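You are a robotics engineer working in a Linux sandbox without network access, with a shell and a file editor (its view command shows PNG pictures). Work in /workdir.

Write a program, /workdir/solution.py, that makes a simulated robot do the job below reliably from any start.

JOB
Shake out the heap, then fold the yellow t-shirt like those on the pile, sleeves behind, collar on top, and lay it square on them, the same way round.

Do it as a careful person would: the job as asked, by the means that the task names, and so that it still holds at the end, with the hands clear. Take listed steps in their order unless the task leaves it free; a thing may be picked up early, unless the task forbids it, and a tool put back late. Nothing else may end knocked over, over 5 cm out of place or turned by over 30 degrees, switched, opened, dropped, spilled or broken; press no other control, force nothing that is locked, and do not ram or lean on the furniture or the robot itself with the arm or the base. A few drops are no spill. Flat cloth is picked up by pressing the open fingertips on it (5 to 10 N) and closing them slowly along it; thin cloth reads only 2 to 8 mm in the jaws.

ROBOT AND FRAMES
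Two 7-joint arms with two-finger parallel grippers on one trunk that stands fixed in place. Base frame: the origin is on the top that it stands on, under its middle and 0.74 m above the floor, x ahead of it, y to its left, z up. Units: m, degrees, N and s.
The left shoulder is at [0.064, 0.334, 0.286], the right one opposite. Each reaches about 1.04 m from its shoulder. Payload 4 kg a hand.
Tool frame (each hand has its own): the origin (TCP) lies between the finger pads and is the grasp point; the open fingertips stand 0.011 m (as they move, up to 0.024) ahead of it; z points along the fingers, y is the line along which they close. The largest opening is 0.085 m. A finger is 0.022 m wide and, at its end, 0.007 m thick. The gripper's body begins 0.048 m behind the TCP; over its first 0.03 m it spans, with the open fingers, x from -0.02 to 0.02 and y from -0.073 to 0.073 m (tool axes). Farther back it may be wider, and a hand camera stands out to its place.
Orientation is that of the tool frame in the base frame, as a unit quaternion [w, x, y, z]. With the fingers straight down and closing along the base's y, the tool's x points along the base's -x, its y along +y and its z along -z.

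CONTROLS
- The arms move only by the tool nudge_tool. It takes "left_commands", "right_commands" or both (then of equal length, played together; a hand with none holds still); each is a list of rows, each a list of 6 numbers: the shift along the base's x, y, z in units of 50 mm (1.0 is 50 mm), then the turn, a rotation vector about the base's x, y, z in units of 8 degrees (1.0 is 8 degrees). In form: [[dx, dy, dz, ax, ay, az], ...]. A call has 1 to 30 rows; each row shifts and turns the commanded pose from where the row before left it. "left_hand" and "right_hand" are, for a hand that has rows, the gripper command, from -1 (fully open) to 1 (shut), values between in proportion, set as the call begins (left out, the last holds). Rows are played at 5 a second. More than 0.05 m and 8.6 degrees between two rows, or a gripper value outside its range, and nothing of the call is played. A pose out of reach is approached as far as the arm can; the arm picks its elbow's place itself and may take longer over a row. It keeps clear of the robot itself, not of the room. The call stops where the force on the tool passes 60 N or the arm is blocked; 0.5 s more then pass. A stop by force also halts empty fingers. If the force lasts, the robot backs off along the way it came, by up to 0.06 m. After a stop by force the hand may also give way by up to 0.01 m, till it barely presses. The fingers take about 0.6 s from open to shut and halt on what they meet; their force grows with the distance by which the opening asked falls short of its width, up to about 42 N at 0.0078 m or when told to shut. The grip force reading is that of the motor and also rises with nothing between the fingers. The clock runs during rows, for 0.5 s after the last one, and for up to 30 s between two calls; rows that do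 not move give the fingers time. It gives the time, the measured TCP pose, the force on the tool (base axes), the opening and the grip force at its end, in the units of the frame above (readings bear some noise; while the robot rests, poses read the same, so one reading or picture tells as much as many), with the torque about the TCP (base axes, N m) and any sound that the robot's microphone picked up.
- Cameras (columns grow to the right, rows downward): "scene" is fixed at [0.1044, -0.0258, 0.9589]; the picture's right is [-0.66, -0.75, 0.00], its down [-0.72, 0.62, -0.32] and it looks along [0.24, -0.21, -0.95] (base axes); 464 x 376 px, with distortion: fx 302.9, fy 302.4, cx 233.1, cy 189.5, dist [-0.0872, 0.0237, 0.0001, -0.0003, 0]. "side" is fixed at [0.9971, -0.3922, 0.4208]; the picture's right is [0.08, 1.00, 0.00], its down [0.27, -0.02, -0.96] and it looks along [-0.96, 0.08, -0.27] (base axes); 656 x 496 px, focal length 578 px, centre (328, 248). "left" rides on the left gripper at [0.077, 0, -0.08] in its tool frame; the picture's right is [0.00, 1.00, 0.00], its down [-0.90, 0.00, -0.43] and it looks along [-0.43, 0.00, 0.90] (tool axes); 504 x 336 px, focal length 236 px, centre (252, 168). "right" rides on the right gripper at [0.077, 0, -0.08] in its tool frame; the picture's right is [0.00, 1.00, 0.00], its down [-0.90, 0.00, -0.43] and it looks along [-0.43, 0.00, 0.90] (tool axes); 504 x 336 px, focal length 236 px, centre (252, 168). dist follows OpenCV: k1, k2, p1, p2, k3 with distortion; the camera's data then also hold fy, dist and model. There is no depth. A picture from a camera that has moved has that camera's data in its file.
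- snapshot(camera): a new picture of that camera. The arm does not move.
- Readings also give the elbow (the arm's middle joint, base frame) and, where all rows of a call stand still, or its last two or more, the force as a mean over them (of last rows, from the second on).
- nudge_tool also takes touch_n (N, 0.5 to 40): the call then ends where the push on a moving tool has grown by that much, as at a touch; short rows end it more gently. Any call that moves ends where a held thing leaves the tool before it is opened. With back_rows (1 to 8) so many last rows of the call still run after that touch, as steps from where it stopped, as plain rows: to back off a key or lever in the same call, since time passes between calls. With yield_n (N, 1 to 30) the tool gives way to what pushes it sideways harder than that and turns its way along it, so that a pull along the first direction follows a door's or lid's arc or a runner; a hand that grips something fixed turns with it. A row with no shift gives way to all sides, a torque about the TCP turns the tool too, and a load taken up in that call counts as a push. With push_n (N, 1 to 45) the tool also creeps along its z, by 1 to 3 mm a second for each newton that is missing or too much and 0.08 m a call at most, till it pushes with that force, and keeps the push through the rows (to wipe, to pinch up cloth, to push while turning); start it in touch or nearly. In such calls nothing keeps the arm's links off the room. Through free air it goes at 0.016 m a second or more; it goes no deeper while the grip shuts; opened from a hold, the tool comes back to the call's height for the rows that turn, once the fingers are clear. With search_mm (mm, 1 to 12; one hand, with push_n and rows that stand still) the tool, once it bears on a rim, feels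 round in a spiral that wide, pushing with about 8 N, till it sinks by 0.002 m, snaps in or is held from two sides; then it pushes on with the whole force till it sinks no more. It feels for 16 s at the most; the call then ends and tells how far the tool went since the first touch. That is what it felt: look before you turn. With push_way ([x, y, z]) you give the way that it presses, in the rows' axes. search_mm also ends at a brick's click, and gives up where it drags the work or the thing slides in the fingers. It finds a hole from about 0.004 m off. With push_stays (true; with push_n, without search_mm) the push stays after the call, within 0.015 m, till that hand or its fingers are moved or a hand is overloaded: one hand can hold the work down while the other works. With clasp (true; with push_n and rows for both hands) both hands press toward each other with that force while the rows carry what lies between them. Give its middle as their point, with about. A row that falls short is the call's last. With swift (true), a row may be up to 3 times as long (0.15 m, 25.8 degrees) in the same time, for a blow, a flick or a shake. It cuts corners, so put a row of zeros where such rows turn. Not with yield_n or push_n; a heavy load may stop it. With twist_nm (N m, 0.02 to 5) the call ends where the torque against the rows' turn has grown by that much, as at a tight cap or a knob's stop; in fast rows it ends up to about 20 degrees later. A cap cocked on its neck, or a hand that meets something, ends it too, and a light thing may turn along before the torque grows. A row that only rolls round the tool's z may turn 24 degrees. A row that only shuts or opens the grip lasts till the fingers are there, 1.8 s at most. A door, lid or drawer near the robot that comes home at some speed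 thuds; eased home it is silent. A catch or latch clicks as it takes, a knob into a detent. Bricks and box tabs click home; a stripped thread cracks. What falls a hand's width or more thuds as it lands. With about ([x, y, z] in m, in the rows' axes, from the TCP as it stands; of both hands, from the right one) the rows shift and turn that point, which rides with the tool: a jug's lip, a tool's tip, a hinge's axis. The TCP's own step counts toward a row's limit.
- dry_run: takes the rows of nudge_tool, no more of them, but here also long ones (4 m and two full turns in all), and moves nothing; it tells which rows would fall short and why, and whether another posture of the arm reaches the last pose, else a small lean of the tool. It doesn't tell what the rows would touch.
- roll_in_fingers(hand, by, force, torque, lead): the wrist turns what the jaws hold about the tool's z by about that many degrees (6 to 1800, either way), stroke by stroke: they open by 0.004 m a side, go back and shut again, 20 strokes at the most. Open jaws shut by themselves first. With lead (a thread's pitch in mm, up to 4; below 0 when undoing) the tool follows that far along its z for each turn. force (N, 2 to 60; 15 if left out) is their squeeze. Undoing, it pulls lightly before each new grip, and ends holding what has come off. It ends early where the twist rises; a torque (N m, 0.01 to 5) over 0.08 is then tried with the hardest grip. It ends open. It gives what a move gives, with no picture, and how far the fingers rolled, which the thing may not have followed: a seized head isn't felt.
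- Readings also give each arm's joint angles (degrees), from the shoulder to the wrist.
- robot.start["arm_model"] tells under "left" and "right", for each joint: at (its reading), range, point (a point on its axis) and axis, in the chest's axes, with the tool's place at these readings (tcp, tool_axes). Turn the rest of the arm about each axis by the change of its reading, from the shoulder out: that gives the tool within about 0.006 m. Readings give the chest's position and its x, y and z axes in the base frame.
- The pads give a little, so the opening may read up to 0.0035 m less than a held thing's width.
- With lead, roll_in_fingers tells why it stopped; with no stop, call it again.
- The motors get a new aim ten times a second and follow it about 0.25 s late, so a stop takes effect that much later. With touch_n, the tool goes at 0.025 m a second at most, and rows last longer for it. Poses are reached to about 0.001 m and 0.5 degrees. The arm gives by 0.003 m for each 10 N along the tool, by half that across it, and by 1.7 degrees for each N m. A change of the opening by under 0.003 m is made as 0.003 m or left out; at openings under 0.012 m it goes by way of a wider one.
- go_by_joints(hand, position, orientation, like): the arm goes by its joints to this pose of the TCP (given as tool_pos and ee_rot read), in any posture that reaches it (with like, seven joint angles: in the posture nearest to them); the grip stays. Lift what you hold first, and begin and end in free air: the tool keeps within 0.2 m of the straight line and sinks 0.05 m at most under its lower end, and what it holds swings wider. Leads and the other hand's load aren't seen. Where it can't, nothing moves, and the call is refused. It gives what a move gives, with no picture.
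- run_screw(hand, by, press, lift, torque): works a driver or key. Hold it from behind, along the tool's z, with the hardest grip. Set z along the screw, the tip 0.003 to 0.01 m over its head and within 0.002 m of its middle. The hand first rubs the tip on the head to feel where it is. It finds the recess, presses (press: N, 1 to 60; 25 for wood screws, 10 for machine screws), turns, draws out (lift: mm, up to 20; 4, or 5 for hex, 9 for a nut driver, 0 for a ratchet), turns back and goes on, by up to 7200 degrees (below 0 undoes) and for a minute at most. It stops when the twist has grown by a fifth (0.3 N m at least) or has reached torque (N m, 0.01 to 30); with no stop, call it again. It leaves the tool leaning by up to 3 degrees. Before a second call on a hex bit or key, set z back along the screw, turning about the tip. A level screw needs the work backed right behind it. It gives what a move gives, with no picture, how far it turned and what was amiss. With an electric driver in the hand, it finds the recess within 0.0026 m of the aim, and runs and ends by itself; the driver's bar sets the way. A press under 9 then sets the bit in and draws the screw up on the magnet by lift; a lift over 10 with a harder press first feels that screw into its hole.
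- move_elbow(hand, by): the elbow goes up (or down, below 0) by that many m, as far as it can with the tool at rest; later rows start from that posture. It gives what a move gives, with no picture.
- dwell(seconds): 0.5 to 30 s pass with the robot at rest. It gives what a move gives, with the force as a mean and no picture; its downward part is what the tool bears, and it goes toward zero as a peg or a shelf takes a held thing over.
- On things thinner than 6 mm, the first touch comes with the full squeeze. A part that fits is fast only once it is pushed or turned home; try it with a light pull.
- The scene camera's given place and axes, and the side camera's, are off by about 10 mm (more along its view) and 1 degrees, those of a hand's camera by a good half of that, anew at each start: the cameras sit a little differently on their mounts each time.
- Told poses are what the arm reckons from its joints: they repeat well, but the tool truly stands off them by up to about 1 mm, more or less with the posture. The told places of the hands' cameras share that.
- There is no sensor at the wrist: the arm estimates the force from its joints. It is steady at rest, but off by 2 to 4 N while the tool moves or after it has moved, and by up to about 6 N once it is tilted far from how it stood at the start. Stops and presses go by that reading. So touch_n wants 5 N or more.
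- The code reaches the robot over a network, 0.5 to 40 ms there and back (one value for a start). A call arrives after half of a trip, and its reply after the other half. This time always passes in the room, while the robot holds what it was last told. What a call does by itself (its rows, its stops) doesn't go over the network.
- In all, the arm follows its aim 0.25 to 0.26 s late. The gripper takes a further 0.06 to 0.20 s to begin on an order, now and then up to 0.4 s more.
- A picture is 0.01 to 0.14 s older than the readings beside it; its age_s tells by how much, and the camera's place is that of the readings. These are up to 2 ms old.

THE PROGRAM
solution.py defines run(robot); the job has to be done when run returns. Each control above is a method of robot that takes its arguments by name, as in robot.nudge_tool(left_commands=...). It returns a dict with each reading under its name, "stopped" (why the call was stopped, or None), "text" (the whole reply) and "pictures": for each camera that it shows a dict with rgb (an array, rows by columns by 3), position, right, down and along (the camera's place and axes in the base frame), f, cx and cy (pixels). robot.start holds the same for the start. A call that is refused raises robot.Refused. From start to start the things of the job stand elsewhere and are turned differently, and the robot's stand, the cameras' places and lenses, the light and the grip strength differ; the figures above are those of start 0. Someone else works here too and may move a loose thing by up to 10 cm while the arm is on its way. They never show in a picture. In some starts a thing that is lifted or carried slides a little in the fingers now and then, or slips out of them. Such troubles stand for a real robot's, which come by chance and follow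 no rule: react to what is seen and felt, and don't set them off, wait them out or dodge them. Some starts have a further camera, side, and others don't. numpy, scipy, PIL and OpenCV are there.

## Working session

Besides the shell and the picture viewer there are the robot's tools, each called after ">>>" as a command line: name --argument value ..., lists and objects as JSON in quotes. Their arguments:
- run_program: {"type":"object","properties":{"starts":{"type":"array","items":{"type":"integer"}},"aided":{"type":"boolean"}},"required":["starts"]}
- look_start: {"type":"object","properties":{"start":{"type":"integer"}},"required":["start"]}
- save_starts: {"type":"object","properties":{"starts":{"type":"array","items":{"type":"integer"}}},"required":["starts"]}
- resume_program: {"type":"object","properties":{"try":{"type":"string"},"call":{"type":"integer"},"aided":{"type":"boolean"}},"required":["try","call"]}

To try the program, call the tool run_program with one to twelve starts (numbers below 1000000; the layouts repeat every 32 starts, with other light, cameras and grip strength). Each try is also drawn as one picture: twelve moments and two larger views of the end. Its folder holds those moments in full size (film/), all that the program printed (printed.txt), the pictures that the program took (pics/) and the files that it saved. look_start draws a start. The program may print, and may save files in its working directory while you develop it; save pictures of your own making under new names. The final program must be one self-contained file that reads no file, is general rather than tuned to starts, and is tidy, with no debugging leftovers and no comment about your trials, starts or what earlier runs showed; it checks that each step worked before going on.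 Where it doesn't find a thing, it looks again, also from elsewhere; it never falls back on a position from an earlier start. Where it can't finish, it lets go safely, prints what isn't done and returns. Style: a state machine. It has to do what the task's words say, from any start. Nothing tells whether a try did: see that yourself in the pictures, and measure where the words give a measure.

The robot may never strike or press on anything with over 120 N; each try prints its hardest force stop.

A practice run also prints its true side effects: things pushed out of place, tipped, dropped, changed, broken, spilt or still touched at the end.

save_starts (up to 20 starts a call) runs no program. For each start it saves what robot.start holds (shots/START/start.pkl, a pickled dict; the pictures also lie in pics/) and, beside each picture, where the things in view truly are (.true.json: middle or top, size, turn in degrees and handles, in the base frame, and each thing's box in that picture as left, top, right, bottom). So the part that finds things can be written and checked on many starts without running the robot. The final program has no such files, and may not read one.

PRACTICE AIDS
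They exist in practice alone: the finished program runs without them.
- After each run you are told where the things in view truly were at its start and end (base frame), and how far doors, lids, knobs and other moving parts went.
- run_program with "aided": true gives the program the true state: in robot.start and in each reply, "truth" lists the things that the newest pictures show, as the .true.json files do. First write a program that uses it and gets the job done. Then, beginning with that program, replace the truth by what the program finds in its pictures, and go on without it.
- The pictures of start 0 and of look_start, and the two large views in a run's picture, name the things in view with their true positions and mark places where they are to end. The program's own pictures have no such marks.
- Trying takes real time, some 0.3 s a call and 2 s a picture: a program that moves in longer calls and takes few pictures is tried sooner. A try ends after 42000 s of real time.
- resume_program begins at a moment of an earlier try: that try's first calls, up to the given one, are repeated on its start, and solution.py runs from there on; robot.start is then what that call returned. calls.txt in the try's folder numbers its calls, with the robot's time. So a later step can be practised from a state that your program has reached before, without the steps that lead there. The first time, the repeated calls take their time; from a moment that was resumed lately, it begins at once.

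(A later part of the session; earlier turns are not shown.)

```bash
cd /workdir; wc -l dev/final.py; sed -n 1,420p dev/final.py
```

```text
1242 dev/final.py
"""Shake out a heaped t-shirt, fold it, and lay it on the pile of folded shirts.

The job is a state machine (class Job):

  CALIBRATE   find how each hand's camera sits on its mount
  SURVEY      find the shirt and the pile
  PICK_UP     take the heap anywhere, lift it and shake it out
  REGRASP     hand over hand, take the lowest point, until two corners are held
  LAY_OUT     shake the shirt between the hands, draw it onto the table, read its outline
  TAKE_TIPS   take both sleeve tips; laying it out by them bares the hem
  TAKE_HEM    take both hem corners
  TURN_OVER   if it would come to lie face up: lay it crosswise and change hands
  DRAPE       lay it flat and face down, hem toward the robot
  FOLD_LEFT, FOLD_RIGHT   fold each side with its sleeve onto the back
  FOLD_HALF   bring the hem up to the shoulders
  STACK       take the packet by its shoulders and turn it over onto the pile
  INSPECT     compare it with the pile
  RECOVER     after a setback, begin again from what is still held

Lengths are in m and angles in degrees. A pose is [x, y, z, yaw, lean x, lean y]: the place of
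the fingertips, the heading of the hand's camera side (the jaws close at right angles to it),
and how far the fingers point away from straight down, toward x and toward y.
"""
from collections import Counter
from contextlib import suppress
from enum import Enum, auto
from itertools import combinations

import cv2
import numpy as np
from scipy import ndimage
from scipy.optimize import least_squares
from scipy.spatial.transform import Rotation

# The robot and its table.
HANDS = ("left", "right")
SIGN = {"left": 1, "right": -1}
OTHER = {"left": "right", "right": "left"}
SHOULDER = {"left": np.array([0.06, 0.33, 0.286]), "right": np.array([0.06, -0.33, 0.286])}
TIP_AHEAD = 0.024       # shut fingertips ahead of the TCP
WRIST_BEHIND = 0.334    # wrist behind the fingertips
BASE_CLEARANCE = 0.082  # from a fingertip to the axis of an arm's base
OPEN = 0.085
EMPTY = 0.0008          # shut jaws that read less than this hold nothing
FREE_ROWS = 212         # rows of a hand's picture that its own fingers leave free
TABLE_FRONT = 0.55
TABLE_RIGHT = -0.38
HANG_X = 0.44           # the shirt is hung up here, on the middle line, over the table
TIME_LIMIT = 900.0
ROUND_TIME = 280.0      # from picking the shirt up to laying it on the pile

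# The shirt, lying flat: u across it, v from the hem toward the collar.
HEM, ARMPIT, CUFF = (0.175, 0.0), (0.173, 0.285), (0.214, 0.283)
TIP, SHOULDER_SEAM, NECK = (0.253, 0.385), (0.15, 0.443), (0.056, 0.478)
SHOULDER_U = 0.082      # the folded shirt is carried by its shoulders, this far from its middle
CLOTH_STIFFNESS = 230   # N/m, between two hands
PILE_TOP = 0.041


class Setback(Exception):
    """A step did not work, but the job can be taken up again."""


class GiveUp(Exception):
    """The job cannot be finished."""


# ---------------------------------------------------------------- geometry

def unit(heading):
    return np.array([np.cos(np.radians(heading)), np.sin(np.radians(heading))])


def heading_of(vector):
    return np.degrees(np.arctan2(vector[1], vector[0]))


def nearest_angle(angle, near, period=360):
    return near + (angle - near + period / 2) % period - period / 2


def pose(x, y, z, yaw=0.0, lean_x=0.0, lean_y=0.0):
    return np.array([x, y, z, yaw, lean_x, lean_y], float)


def raised(place, by):
    return place + pose(0, 0, by)


def at_height(place, z):
    return raised(place, z - place[2])


def orientation(place):
    lean = Rotation.from_rotvec([place[5], -place[4], 0], degrees=True)
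    return lean * Rotation.from_euler("xz", [180, place[3]], degrees=True)


def finger_axis(place):
    return orientation(place).apply([0, 0, 1])


def wrist_of(place):
    return place[:3] - WRIST_BEHIND * finger_axis(place)


def level(hand, x, y, z, lean=88):
    """A pose with the fingers about level, pointing at the other hand's side, camera on top."""
    return pose(x, y, z, -90 * SIGN[hand], 0, -lean * SIGN[hand])


def beyond_reach(hand, place):
    """By how much the wrist would be too near to its shoulder or too far from it."""
    distance = np.linalg.norm(wrist_of(place) - SHOULDER[hand])
    return max(0.255 - distance, distance - 0.7, 0)


def leaned_into_reach(hand, place, heading):
    """The pose, leaned along a heading as little as brings it within reach, or as near as may be."""
    leaned = [place + pose(0, 0, 0, 0, *(lean * unit(heading))) for lean in sorted(range(-27, 28, 3), key=abs)]
    return min(leaned, key=lambda place: beyond_reach(hand, place))


def pinch_pose(hand, point, closing):
    """A reachable pose at a point of the table whose jaws close about along a heading."""
    toward = heading_of(point - SHOULDER[hand][:2])
    for off in (0, 20, -20, 40, -40, 60, -60, 90):
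        yaw = nearest_angle(closing + off + 90, toward, 180)
        place = leaned_into_reach(hand, pose(*point, 0, yaw), yaw)
        if not beyond_reach(hand, place):
            return place
    raise Setback("the cloth lies out of reach")


class Frame:
    """Axes on the table: v along a heading, u to the left of it."""

    def __init__(self, origin, heading):
        self.origin, self.heading = np.array(origin, float), heading
        self.axes = np.array([unit(heading + 90), unit(heading)])

    def xy(self, uv):
        return self.origin + np.asarray(uv) @ self.axes

    def uv(self, xy):
        return (np.asarray(xy)[..., :2] - self.origin) @ self.axes.T

    def shifted(self, u, v, turn=0.0):
        return Frame(self.xy((u, v)), self.heading + turn)

    def pose(self, u, v, z, yaw=0.0, lean_u=0.0, lean_v=0.0):
        return pose(*self.xy((u, v)), z, self.heading + yaw, *(np.array([lean_u, lean_v]) @ self.axes))


# ---------------------------------------------------------------- seeing

def colour_ratios(picture):
    """Logarithms of red over green and of blue over green, and the green itself."""
    rgb = cv2.GaussianBlur(picture["rgb"].astype(np.float32), (0, 0), 0.6) + 6
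    return np.log(rgb[..., 0] / rgb[..., 1]), np.log(rgb[..., 2] / rgb[..., 1]), rgb[..., 1]


def yellow(picture):
    red, blue, green = colour_ratios(picture)
    plain = -blue - 1.5 * np.abs(red - 0.15) > 0.5
    glaring = (green > 225) & (-blue > 0.15) & (-blue > 3.5 * red) & (red > -0.05)
    return plain | glaring


def project(picture, points):
    """Columns and rows at which points show in a picture."""
    rays = points - picture["position"]
    scale = picture["f"] / np.maximum(rays @ picture["along"], 1e-3)
    return picture["cx"] + scale * (rays @ picture["right"]), picture["cy"] + scale * (rays @ picture["down"])


def rays_of(picture, columns, rows):
    """The rays through some pixels, each of length 1 along the camera's view."""
    return picture["along"] + (np.multiply.outer(columns - picture["cx"], picture["right"])
                               + np.multiply.outer(rows - picture["cy"], picture["down"])) / picture["f"]


def remounted(picture, error):
    """The picture with its camera shifted (m) and turned (radians) in the camera's own axes."""
    names = "right", "down", "along"
    axes = np.array([picture[name] for name in names])
    turned = Rotation.from_rotvec(error[3:]).as_matrix().T @ axes
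    return {**picture, **dict(zip(names, turned)), "position": picture["position"] + error[:3] @ axes}


def features(picture):
    """Pixels and descriptions of the distinct spots in a hand's picture, its own fingers left out."""
    grey = cv2.cvtColor(picture["rgb"], cv2.COLOR_RGB2GRAY)
    free = np.zeros_like(grey)
    free[:FREE_ROWS - 8] = free[:300, 185:320] = 1
    finder = cv2.SIFT_create(contrastThreshold=0.006, edgeThreshold=8, enable_precise_upscale=True)
    spots, descriptions = finder.detectAndCompute(grey, free)
    return np.array([spot.pt for spot in spots]), descriptions


def crossing(a, b, pixels_a, pixels_b):
    """By how much the rays through matching pixels of two pictures miss each other, and at what height."""
    rays_a, rays_b = rays_of(a, *pixels_a.T), rays_of(b, *pixels_b.T)
    normals, baseline = np.cross(rays_a, rays_b), b["position"] - a["position"]
    sizes = np.linalg.norm(normals, axis=1) + 1e-9
    depths = np.sum(np.cross(baseline, rays_b) * normals, axis=1) / sizes ** 2
    return normals @ baseline / sizes, a["position"][2] + depths * rays_a[:, 2]


def mounting_error(pictures):
    """The shift and turn of a hand's camera with which its pictures of the table agree best, or None."""
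    spots, pairs = [features(picture) for picture in pictures], []
    for a, b in combinations([index for index, (pixels, _) in enumerate(spots) if len(pixels) > 1], 2):
        found = np.array([(best.queryIdx, best.trainIdx)
                          for best, second in cv2.BFMatcher().knnMatch(spots[a][1], spots[b][1], k=2)
                          if best.distance < 0.8 * second.distance], int).reshape(-1, 2)
        pixels_a, pixels_b = spots[a][0][found[:, 0]], spots[b][0][found[:, 1]]
        miss, height = crossing(pictures[a], pictures[b], pixels_a, pixels_b)
        likely = (np.abs(miss) < 0.025) & (np.abs(height) < 0.12)
        pairs.append((a, b, pixels_a[likely], pixels_b[likely]))

    def misfits(error):
        """The error in parts of a usual one, then the misses in mm."""
        views = [remounted(picture, error) for picture in pictures]
        return np.concatenate([error / np.repeat([0.005, 0.009], 3)]
                              + [1000 * crossing(views[a], views[b], *pixels)[0] for a, b, *pixels in pairs])

    error = np.zeros(6)
    for loss in ("soft_l1", "cauchy"):
        error = least_squares(misfits, error, loss=loss, x_scale=0.005).x
    return error if np.sum(np.abs(misfits(error)) < 1.5) > 60 else None


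def largest_part(mask):
    labels, count = ndimage.label(mask)
    if count == 0:
        return mask
    return labels == 1 + np.argmax(np.bincount(labels.ravel())[1:])


class TopView:
    """A picture laid onto a level plane, as a grid over the table."""

    CELL = 0.002
    CORNER = np.array([-0.1, -0.55])
    SHAPE = (400, 650)

    def __init__(self, picture, height):
        cells = np.moveaxis(np.indices(self.SHAPE), 0, -1) * self.CELL + self.CORNER
        columns, rows = project(picture, np.dstack([cells, np.full(self.SHAPE, height)]))
        self.maps = columns.astype(np.float32), rows.astype(np.float32)

    def sample(self, image):
        return cv2.remap(image.astype(np.float32), *self.maps, cv2.INTER_LINEAR)

    def blob(self, mask):
        """The largest patch of a picture's mask, on the grid and without holes."""
        patch = largest_part(ndimage.binary_opening(self.sample(mask) > 0.5, iterations=2))
        return ndimage.binary_fill_holes(patch)

    def points(self, cells):
        return np.argwhere(cells) * self.CELL + self.CORNER


class Shirt:
    """The yellow cloth as one picture shows it from above."""

    def __init__(self, picture, height=0.008):
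        view = TopView(picture, height)
        self.cells = view.blob(yellow(picture))
        self.points = view.points(self.cells)
        self.area = len(self.points) * TopView.CELL ** 2
        red, blue, _ = colour_ratios(picture)
        self.bluish = view.points((view.sample(blue - red) > 0.2) & self.cells)

    def shows_print(self, pile=None):
        """Whether the print on the chest shows; blue that a pile may show through a gap is left out."""
        points = self.bluish[pile.gap(self.bluish) > 0.024] if pile else self.bluish
        return len(points) * TopView.CELL ** 2 > 1.5e-4

    def corner(self, near, outward, radius=0.06):
        """The point near a place that lies farthest along a heading, or None."""
        points = self.points[np.linalg.norm(self.points - near, axis=1) < radius]
        if len(points) < 30:
            return None
        reach = points @ unit(outward)
        tip = points[reach > reach.max() - 0.004].mean(axis=0)
        return tip + (reach.max() - tip @ unit(outward)) * unit(outward)

    def bare_hem(self):
        """The frame at the middle of the hem, if that lies free and straight at the far side; else None."""
        frame = Frame(self.points.mean(axis=0), 0)
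        for _ in range(2):
            left, right = (self.corner(frame.origin, frame.heading + turn, np.inf) for turn in (45, -45))
            frame = Frame((left + right) / 2, heading_of(left - right) - 90)
        uv = frame.uv(self.points)
        behind = (np.abs(uv - (0, -0.06)) < (0.13, 0.045)).all(axis=1).sum() * TopView.CELL ** 2 / (0.26 * 0.09)
        straight = uv[:, 1].max() < 0.035 and behind > 0.95
        return frame if straight and abs(np.linalg.norm(left - right) - 2 * HEM[0]) < 0.03 else None

    def fit(self, outline, frame):
        """Lay an outline on the cloth's edge, starting from a frame: the misfit and its frame."""
        gap = ndimage.distance_transform_edt(self.cells == ndimage.binary_erosion(self.cells))
        gap = np.minimum(gap * TopView.CELL, 0.04)
        dots = np.concatenate([np.linspace(a, b, int(np.linalg.norm(b - a) / 0.015) + 1, endpoint=False)
                               for a, b in zip(outline, outline[1:])])
        dots = dots[dots[:, 1] > 0.11]
        shifts = np.mgrid[-0.06:0.061:0.005, -0.11:0.031:0.005].reshape(2, -1).T
        best = np.inf, frame
        for turn in range(-18, 19, 2):
            turned = frame.shifted(0, 0, turn)
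            places = turned.xy(shifts[:, None] + dots)
            cells = np.clip(np.rint((places - TopView.CORNER) / TopView.CELL), 0, np.array(TopView.SHAPE) - 1)
            misfit = gap[tuple(cells.astype(int).T)].T
            misfit = np.where(places[..., 0] > TABLE_FRONT + 0.03, np.minimum(misfit, 0.015), misfit).mean(axis=1)
            if misfit.min() < best[0]:
                best = misfit.min(), turned.shifted(*shifts[misfit.argmin()])
        return best

    def span(self, frame, v):
        """The least and the greatest u of the cloth at a v of a frame."""
        uv = frame.uv(self.points)
        across = uv[np.abs(uv[:, 1] - v) < 0.003, 0]
        if len(across) == 0:
            raise Setback("the shirt is shorter than it should be")
        return np.array([across.min(), across.max()])

    def body_frame(self, heading):
        """The frame of cloth that lies along a heading, from the middle of its near end along its sides."""
        frame = Frame(self.points.mean(axis=0), heading)
        for _ in range(2):
            frame = frame.shifted(0, np.percentile(frame.uv(self.points)[:, 1], 0.5))
            stations = np.arange(0.04, 0.205, 0.01)
            slope, offset = np.polyfit(stations, [self.span(frame, v).mean() for v in stations], 1)
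            frame = frame.shifted(offset, 0, np.degrees(np.arctan(slope)))
        return frame


def rectangle(points, heading):
    """The frame at the middle of the rectangle round some points, and its width and length."""
    angle = cv2.minAreaRect((points * 1000).astype(np.float32))[2]
    frame = Frame(points.mean(axis=0), nearest_angle(angle, heading, 90))
    low, high = np.percentile(frame.uv(points), [0.2, 99.8], axis=0)
    return frame.shifted(*(low + high) / 2), high - low


def end_of(points, frame, u, sign=1):
    """The v at which the cloth ends, along a frame or against it, over a finger's width at a u."""
    uv = frame.uv(points)
    along = uv[np.abs(uv[:, 0] - u) < 0.011, 1]
    if len(along) == 0:
        raise Setback("the shirt is narrower than it should be")
    return sign * np.max(sign * along)


def shoulder_line(points, frame, beyond):
    """The frame midway between the shoulders, which lie beyond a v of a frame, and how far the left one leads."""
    uv = frame.uv(points)
    uv = uv[np.abs(uv[:, 0]) < 0.15]
    if np.sum(uv[:, 1] > beyond) < 1000:
        raise Setback("the shoulders are not where they should be")
    chest = uv[np.abs(uv[:, 1] - np.percentile(uv[:, 1], 99.5) + 0.06) < 0.015, 0]
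    middle = np.percentile(chest, [0.5, 99.5]).mean()
    left, right = (end_of(points, frame, middle + sign * SHOULDER_U) for sign in (1, -1))
    return frame.shifted(middle, (left + right) / 2), (left - right) / 2


class Pile:
    """The top shirt of the pile; its frame's v points away from the collar."""

    def __init__(self, frame, size):
        self.frame, self.size = frame, size

    def gap(self, points):
        """How far points of the table lie outside the pile; below zero on it."""
        out = np.abs(self.frame.uv(points)) - self.size / 2
        return np.linalg.norm(np.maximum(out, 0), axis=-1) + np.minimum(out.max(axis=-1), 0)

    @classmethod
    def find(cls, picture):
        view = TopView(picture, PILE_TOP - 0.014)
        red, blue, _ = colour_ratios(picture)
        rows, columns = np.indices(red.shape)
        rays = rays_of(picture, columns, rows)
        y = picture["position"][1] + rays[..., 1] * picture["position"][2] / np.maximum(-rays[..., 2], 1e-3)
        dyed = (red < -0.25) & (blue - red > 0.3) & (y > TABLE_RIGHT + 0.1)
        cells = view.blob(dyed)
        if cells.sum() * TopView.CELL ** 2 < 0.03:
            return None
        top_colour = np.median(view.sample(blue)[cells])
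        points = view.points(view.blob(dyed & (np.abs(blue - top_colour) < 0.4)))
        if len(points) * TopView.CELL ** 2 < 0.03:
            return None
        frame, size = rectangle(points, 0)
        # Its shaded rim does not show in the top shirt's colour.
        return cls(frame, size + 0.012) if 0.17 < size.min() and size.max() < 0.3 else None


def hanging_mask(picture):
    """The yellow cloth that hangs into a hand's picture from above."""
    labels, _ = ndimage.label(ndimage.binary_opening(yellow(picture)[:FREE_ROWS]))
    return ndimage.binary_fill_holes(np.isin(labels, labels[1][labels[1] > 0]))


def lowest_pixel(picture):
    """Column and row of the lowest end of the hanging cloth, or None."""
    rows, columns = np.nonzero(hanging_mask(picture))
    if len(rows) < 150:
        return None
    return np.array([columns[rows >= rows.max() - 8].mean(), rows.max()])


def shading(picture, mask):
    """Light and shade on the cloth, against a plain ground."""
    shade = cv2.GaussianBlur(np.log(picture["rgb"][:FREE_ROWS, :, :2].mean(axis=2, dtype=np.float32) + 8), (0, 0), 0.7)
    return np.where(mask, shade - np.median(shade[mask]), np.float32(0.5))


def likeness(a, b):
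    """How well two pictures agree round each pixel."""
```

```bash
cd /workdir; sed -n 420,830p dev/final.py
```

```text
    """How well two pictures agree round each pixel."""
    def mean(image):
        return cv2.blur(image, (9, 9))

    spread = (mean(a * a) - mean(a) ** 2) * (mean(b * b) - mean(b) ** 2)
    return (mean(a * b) - mean(a) * mean(b)) / np.sqrt(np.abs(spread) + 1e-8) - 2 * np.minimum(np.abs(a - b), 0.3)


def hanging_surface(pictures):
    """Points on the lower end of hanging cloth: each pixel of the first picture, at the depth
    at which the other pictures agree best with it."""
    masks = [hanging_mask(picture) for picture in pictures]
    shades = [shading(picture, mask) for picture, mask in zip(pictures, masks)]
    rows, columns = np.nonzero(masks[0])
    window = np.s_[max(rows.max() - 60, 0):rows.max() + 6, max(columns.min() - 5, 0):columns.max() + 6]
    rows, columns = (index[window] for index in np.indices(masks[0].shape))
    cloth, eye, rays = masks[0][window], pictures[0]["position"], rays_of(pictures[0], columns, rows)
    depths, scores = 1 / np.linspace(1 / 0.1, 1 / 0.4, 100), []
    for depth in depths:
        score = 0
        for picture, shade in zip(pictures[1:], shades[1:]):
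            maps = [coordinate.astype(np.float32) for coordinate in project(picture, eye + depth * rays)]
            score += likeness(shades[0][window], cv2.remap(shade, *maps, cv2.INTER_LINEAR, None, cv2.BORDER_REPLICATE))
        scores.append(cv2.GaussianBlur(score * cloth, (0, 0), 6))
    return (eye + depths[np.argmax(scores, axis=0), None] * rays)[cloth]


def lowest_tail(cloth):
    """The middle of the lowest few centimetres of hanging cloth, at the height of its end."""
    bottom = np.partition(cloth[:, 2], 10)[10]
    end = cloth[cloth[:, 2] <= bottom + 0.005]
    end = end[np.argmin(np.linalg.norm(end - np.median(end, axis=0), axis=1))]
    tail = cloth[(cloth[:, 2] < bottom + 0.03) & (np.linalg.norm(cloth[:, :2] - end[:2], axis=1) < 0.035)]
    return np.r_[np.median(tail[:, :2], axis=0), bottom]


def diagonal_outline(hand):
    """The outline of a shirt that was drawn along by a hem corner and, in one hand, the far sleeve
    tip, in the frame of the hands; the free tip is its fourth point."""
    points = np.vstack([HEM, ARMPIT, CUFF, TIP, SHOULDER_SEAM, NECK, np.array([NECK, SHOULDER_SEAM, TIP]) * [-1, 1]])
    held = Frame((points[0] + points[-1]) / 2, heading_of(points[0] - points[-1]) + 90)
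    return held.uv(points) * [SIGN[hand], 1]


# ---------------------------------------------------------------- moving

class Arms:
    """Both arms, moved by poses of the fingertips."""

    def __init__(self, robot):
        self.robot, self.readings = robot, robot.start
        self.mounts = dict.fromkeys(HANDS, np.zeros(6))

    @property
    def time(self):
        return self.readings["time"]

    def pose(self, hand):
        w, x, y, z = self.readings[hand + "_ee_rot"]
        turn = Rotation.from_quat([x, y, z, w])
        axis = turn.apply([0, 0, 1])
        lean = np.degrees(np.arccos(np.clip(-axis[2], -1, 1))) * unit(heading_of(axis))
        place = pose(*(self.readings[hand + "_tool_pos"] + TIP_AHEAD * axis), 0, *lean)
        yaw = heading_of((Rotation.from_rotvec([lean[1], -lean[0], 0], degrees=True).inv() * turn).apply([1, 0, 0]))
        # Of the yaws a full turn apart, the one that the wrist's last joint stands at.
        toward = heading_of(place[:2] - SHOULDER[hand][:2])
        place[3] = nearest_angle(yaw, toward - SIGN[hand] * self.readings[hand + "_joint angles"][6])
        return place

    def holds(self, hand):
        return EMPTY < self.readings[hand + "_opening"] < 0.02

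    def expect_hold(self, *hands):
        for hand in hands:
            if not self.holds(hand):
                raise Setback(f"the {hand} hand holds no cloth")

    def tension(self):
        """How hard the cloth draws the hands toward each other."""
        return (self.readings["right_ft_force"][1] - self.readings["left_ft_force"][1]) / 2

    def look(self, hand):
        return remounted(self.robot.snapshot(camera=hand)["pictures"][hand], self.mounts[hand])

    def _call(self, control, **arguments):
        try:
            self.readings = control(**arguments)
        except self.robot.Refused as refusal:
            raise Setback(f"a move was refused ({refusal})") from None
        if self.readings["stopped"] and "touch_n" not in arguments:
            raise Setback(f"a move was stopped ({self.readings['stopped']})")

    def _play(self, rows, widths, **options):
        for hand, width in widths.items():
            options[hand + "_hand"] = float(np.clip(1 - 2 * width / OPEN, -1, 1))
        for first in range(0, max(map(len, rows.values())), 30):
            commands = {hand + "_commands": np.asarray(part[first:first + 30], float).tolist()
                        for hand, part in rows.items()}
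            self._call(self.robot.nudge_tool, **commands, **options)

    def move(self, paths, widths=None, step=0.09, turn=20):
        """Lead each hand through its poses, in step, by at most so much a row, and see that it arrives."""
        widths = widths or {}
        tracks = self._follow({**{hand: [self.pose(hand)] for hand in widths}, **paths}, widths, step, turn)
        misses = self._misses(tracks)
        if misses[-1] > 0.012:
            # Long rows fall short where the joints must turn fast: go the rest of the way in short ones.
            reached = min(np.argmin(misses), len(misses) - 2)
            self._follow({hand: track[reached + 1:] for hand, track in tracks.items()}, {}, 0.025, 6)
            if self._misses(tracks)[-1] > 0.03:
                raise Setback("a hand did not get where it was sent")

    def _misses(self, tracks):
        """How far the hands stand from each stage of their tracks; 10 degrees count as 0.02 m."""
        weights = np.repeat([1, 0.002], 3)
        return np.max([np.linalg.norm((track - self.pose(hand)) * weights, axis=1)
                       for hand, track in tracks.items()], axis=0)

    def _follow(self, paths, widths, step, turn, **options):
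        tracks = {hand: [self.pose(hand)] for hand in paths}
        for leg in range(max(map(len, paths.values()))):
            ways = {hand: path[min(leg, len(path) - 1)] - tracks[hand][-1] for hand, path in paths.items()}
            count = max(max(np.linalg.norm(way[:3]) / step, np.linalg.norm(way[3:]) / turn) for way in ways.values())
            for hand, way in ways.items():
                tracks[hand] += list(tracks[hand][-1] + np.linspace(0, way, max(int(np.ceil(count)), 1) + 1)[1:])
        if step > 0.045 or turn > 8:
            options["swift"] = True
        self._play({hand: list(map(self._row, track, track[1:])) for hand, track in tracks.items()}, widths, **options)
        return tracks

    def touch(self, hand, place):
        """Go toward a pose until the hand meets something."""
        self._follow({hand: [place]}, {}, 0.01, 8, touch_n=6)

    @staticmethod
    def _row(start, end):
        shift = end[:3] - start[:3] - TIP_AHEAD * (finger_axis(end) - finger_axis(start))
        turn = (orientation(end) * orientation(start).inv()).as_rotvec(degrees=True)
        return np.r_[shift / 0.05, turn / 8]

    def grip(self, hands, width, **options):
        self._play({hand: np.zeros((1, 6)) for hand in hands}, dict.fromkeys(hands, width), **options)

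    def wait(self, seconds):
        self._call(self.robot.dwell, seconds=seconds)

    def shake(self, hands, height, times=2):
        down, up = [0, 0, -height / 0.05, 0, 0, 0], [0, 0, height / 0.05, 0, 0, 0]
        self._play({hand: [down, up] * times for hand in hands}, {}, swift=True)
        self.expect_hold(*hands)

    def raise_elbows(self, hands, limit=35):
        """Bring up an elbow that has swung far round the line from shoulder to wrist."""
        for hand in hands:
            line = wrist_of(self.pose(hand)) - SHOULDER[hand]
            out = np.cross(line, self.readings[hand + "_elbow"] - SHOULDER[hand])
            upright = np.cross(line, [0, 0, 1])
            if out @ upright < np.cos(np.radians(limit)) * np.linalg.norm(out) * np.linalg.norm(upright):
                self._call(self.robot.move_elbow, hand=hand, by=0.3)

    def unwind(self, hands):
        """Undo the twist that an upright upper arm gathers between its first and third joints."""
        self.raise_elbows(hands)
        for hand in hands:
            angles = list(self.readings[hand + "_joint angles"])
            if abs(angles[2]) > 30 and abs(angles[1]) < 25:
                angles[:3] = nearest_angle(angles[0] - angles[2], 0), 0, 0
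                with suppress(self.robot.Refused):
                    self.readings = self.robot.go_by_joints(hand=hand, position=self.readings[hand + "_tool_pos"],
                                                            orientation=self.readings[hand + "_ee_rot"], like=angles)

    def hover(self, places, width, via=None, height=0.07):
        """Bring the opened hands above their places."""
        via = via or {}
        self.move({hand: via.get(hand, []) + [raised(place, height)] for hand, place in places.items()},
                  dict.fromkeys(places, width))
        self.raise_elbows(places)

    def pinch(self, places, slack=None):
        """Press the fingertips on flat cloth and close them along it, shifting by the slack."""
        self.move({hand: [raised(place, 0.003 + 0.011 * np.sin(np.radians(np.linalg.norm(place[4:]))))]
                   for hand, place in places.items()}, step=0.035, turn=8)
        rows = {hand: np.zeros((3, 6)) for hand in places}
        for hand, shift in (slack or {}).items():
            rows[hand][2, :2] = shift / 0.05
        self._play(rows, {}, push_n=7)
        self.grip(places, 0, push_n=7)

    def let_go(self, paths, width=0.024):
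        """Open a little and follow paths that stroke the pinched cloth flat."""
        self.grip(paths, width)
        self.move(paths, step=0.06)


# ---------------------------------------------------------------- the job

class State(Enum):
    CALIBRATE = auto()
    SURVEY = auto()
    PICK_UP = auto()
    REGRASP = auto()
    LAY_OUT = auto()
    TAKE_TIPS = auto()
    TAKE_HEM = auto()
    TURN_OVER = auto()
    DRAPE = auto()
    FOLD_LEFT = auto()
    FOLD_RIGHT = auto()
    FOLD_HALF = auto()
    STACK = auto()
    INSPECT = auto()
    RECOVER = auto()
    DONE = auto()


class Job:
    """Each state is the method of its name, which returns the next state."""

    TABLE_VIEW = pose(0.38, -0.13, 0.445, 0, 5)
    PACKET_VIEW = pose(0.4, -0.13, 0.33, 0, 7)
    PILE_VIEW = pose(0.32, 0.27, 0.336, 0, 11)
    # Frames to fold in, at the middle of the hem; its right corner is as near to the arm's base as may be.
    WORKPLACES = [Frame((0.105, -0.271), heading).shifted(HEM[0], 0) for heading in (0, -2, -4)]

    def __init__(self, robot):
        self.arms = Arms(robot)
        self.state = State.CALIBRATE
        self.pile = None        # the pile, as last seen
        self.shirt = None       # the shirt, as last seen
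        self.heaped = True      # the shirt still lies as it was found
        self.holder = None      # the hand by which the shirt hangs
        self.grabs = 0          # lowest points taken since it was picked up
        self.drop = None        # how far it is expected to hang down from that hand
        self.visits = Counter()  # how often each state was entered since it was picked up
        self.span = None        # distance of the hands at which it is just taut
        self.targets = {}       # corners to take next: hand -> (point, outward heading)
        self.face_up = False    # draped by its hem as it is, it would lie face up

    def run(self):
        try:
            while self.state is not State.DONE:
                if self.arms.time > TIME_LIMIT:
                    raise GiveUp("the time is up")
                self.step()
            print("The shirt lies folded on the pile.")
        except GiveUp as reason:
            self.put_down()
            print(f"Not done: the shirt is not neatly folded on the pile; {reason} ({self.state.name}).")

    def step(self):
        self.visits[self.state] += 1
        try:
            self.state = getattr(self, self.state.name.lower())()
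        except (Setback, ValueError, IndexError) as setback:  # the last two: a picture that makes no sense
            print(f"{self.state.name}: {setback}.")
            if self.state is State.RECOVER:
                self.arms.wait(2)
            self.state = State.RECOVER

    # ---- looking

    def clear_of_table(self, hand):
        """A hand's pose, taken up from the table and away from the arms' bases and the other hand."""
        x, y, z, *turn = self.arms.pose(hand)
        too_near = max(0.24 - np.linalg.norm(self.arms.pose(OTHER[hand])[:3] - (x, y, z)), 0)
        return pose(max(x, 0.17), y + SIGN[hand] * too_near / 2, max(z, 0.18), *turn)

    def pile_view(self):
        if self.pile is None:
            return self.PILE_VIEW
        x, y = self.pile.frame.origin
        return pose(max(x - 0.02, 0.3), y, *self.PILE_VIEW[2:])

    def step_back(self, view=TABLE_VIEW):
        """Open hands: the right one looks down on the table, the left one on the pile."""
        self.arms.move({"left": [self.clear_of_table("left"), self.pile_view()],
                        "right": [self.clear_of_table("right"), view]}, dict.fromkeys(HANDS, OPEN))
        self.arms.unwind(HANDS)

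    def see_shirt(self, height=0.008):
        """Look for the shirt with the right hand, from other places too if need be."""
        start = self.arms.pose("right")
        for shift in (None, (0.1, 0, 0.05), (0, -0.15, 0.05), (0.05, 0.12, 0.1)):
            if shift:
                self.arms.move({"right": [start + pose(*shift)]})
            self.shirt = Shirt(self.arms.look("right"), height)
            if self.shirt.area > 0.01:
                return self.shirt
        raise GiveUp("it is nowhere to be seen on the table")

    def see_pile(self):
        """Look for the pile with the left hand, from other places too if need be."""
        start = self.arms.pose("left")
        for shift in (None, (0, 0, 0.12), (0.05, 0.15, 0.1), (0.1, -0.08, 0.1)):
            if shift:
                self.arms.move({"left": [start + pose(*shift)]})
            pile = Pile.find(self.arms.look("left"))
            if pile:
                self.pile = pile
                return pile
        raise GiveUp("the pile is nowhere to be seen")

    def workplace(self):
        """The frame in which to fold: the straightest one whose left sleeve is clear of the pile."""
        sleeve = np.linspace(CUFF, TIP, 10) + (0.01, 0)
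        clear = [frame for frame in self.WORKPLACES if self.pile.gap(frame.xy(sleeve)).min() > 0.004]
        return (clear + self.WORKPLACES[-1:])[0]

    def calibrate(self):
        arms, pictures = self.arms, {hand: [] for hand in HANDS}
        places = {"left": pose(0.34, 0.25, 0.3), "right": pose(0.38, -0.2, 0.3)}
        arms.move({hand: [self.clear_of_table(hand)] for hand in HANDS}, dict.fromkeys(HANDS, OPEN))
        for change in (pose(0, 0, 0, -90), pose(-0.03, 0, 0.03, 0, 25), pose(0, 0, 0, 90), pose(0, 0, 0.08, 0, 5)):
            arms.move({hand: [places[hand] + change] for hand in HANDS})
            for hand in HANDS:
                pictures[hand].append(arms.look(hand))
        for hand in HANDS:
            error = mounting_error(pictures[hand])
            if error is None:
                print(f"The {hand} camera could not be checked; it is taken to sit as told.")
            else:
                arms.mounts[hand] = error
        return State.SURVEY

    # ---- shaking out

    def survey(self):
        self.step_back()
        self.see_shirt(0.05 if self.heaped else 0.015)
        if self.pile is None:
            self.see_pile()
        return State.PICK_UP

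    def pick_up(self):
        arms = self.arms
        arms.move({"right": [level("right", 0.52, -0.33, 0.3)]})
        points = self.look_from_above()
        if self.heaped:
            self.heaped = False
            arms.move({"left": [pose(*points.mean(axis=0), z, -90) for z in (0.15, 0.05)]}, step=0.05)
            arms.grip(["left"], 0)
        else:
            self.pinch_anywhere(points)
        arms.expect_hold("left")
        self.visits.clear()
        arms.move({"left": [at_height(arms.pose("left"), 0.3), level("left", HANG_X, 0, 0.58)]})
        return self.shake_out("left", 0.3)

    def look_from_above(self):
        """The shirt's points as the left hand sees them from above, wherever it lies by then."""
        points = self.shirt.points
        for _ in range(3):
            middle = points.mean(axis=0)
            self.arms.move({"left": [pose(*middle, 0.26, -90)]})
            points = Shirt(self.arms.look("left"), 0.06 if self.heaped else 0.035).points
            if len(points) < 1200:
                raise Setback("the shirt is no longer where it was seen")
            if np.linalg.norm(points.mean(axis=0) - middle) < 0.03:
                break
        return points

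    def pinch_anywhere(self, points):
        """Pinch the shirt with the left hand near an end of it, however high it lies there."""
        handy = points[(points[:, 0] > 0.18) & (points[:, 0] < TABLE_FRONT - 0.02) & (points[:, 1] > -0.3)
                       & (np.linalg.norm(points - SHOULDER["left"][:2], axis=1) > 0.2)]
        if len(handy) == 0:
            handy = points
        middle = handy.mean(axis=0)
        end = handy[np.argmax(np.linalg.norm(handy - middle, axis=1))]
        outward = heading_of(end - middle)
        inset = min(0.035 * self.visits[State.PICK_UP], np.linalg.norm(end - middle))
        place = pinch_pose("left", end - inset * unit(outward), outward)
        self.arms.hover({"left": place}, 0.05, height=0.1)
        self.arms.touch("left", raised(place, -0.005))
        self.arms.grip(["left"], 0, push_n=7)

    def shake_out(self, hand, drop):
        """Shake the shirt that hangs about so far from one hand, and go on hand over hand."""
        self.holder, self.grabs, self.drop = hand, 0, drop
        self.arms.shake([hand], 0.13, times=3)
        return State.REGRASP

    def regrasp(self):
        arms, holder, seeker = self.arms, self.holder, OTHER[self.holder]
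        if self.visits[State.REGRASP] > 10:
            self.put_down()
            return State.SURVEY
        tail = self.find_tail()
        length = arms.pose(holder)[2] - tail[2]
        grab = level(seeker, *tail, lean=100)
        grab[:3] += 0.026 * finger_axis(grab)
        before = grab + pose(0, 0.1 * SIGN[seeker], -0.03)
        arms.move({seeker: [before, raised(grab, -0.03), raised(grab, 0.026)]}, step=0.05)
        arms.grip([seeker], 0)
        if not arms.holds(seeker):
            arms.move({seeker: [before]}, {seeker: OPEN})
            arms.shake([holder], 0.1)
            return State.REGRASP
        self.holder, self.grabs, self.drop = seeker, self.grabs + 1, 0.5
        # The hands part and come to one height, so that the cloth hangs free between them.
        apart = min(length, 0.5) / 4
        middle = (arms.pose(holder)[2] + tail[2]) / 2
        paths = {holder: [level(holder, HANG_X, apart * SIGN[holder], middle + apart)],
                 seeker: [level(seeker, HANG_X, apart * SIGN[seeker], middle - apart)]}
        if self.grabs >= 2 and length > 0.485 or self.grabs >= 3 and length > 0.44:
            self.visits[State.TAKE_TIPS] = 0
            self.span = min(length - 0.01, 0.49)
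            self.spread(paths, {hand: -90 * SIGN[hand] for hand in HANDS})
            return State.LAY_OUT
        for hand in HANDS:
            paths[hand].append(level(hand, HANG_X, 1.2 * apart * SIGN[hand], 0.6))
```

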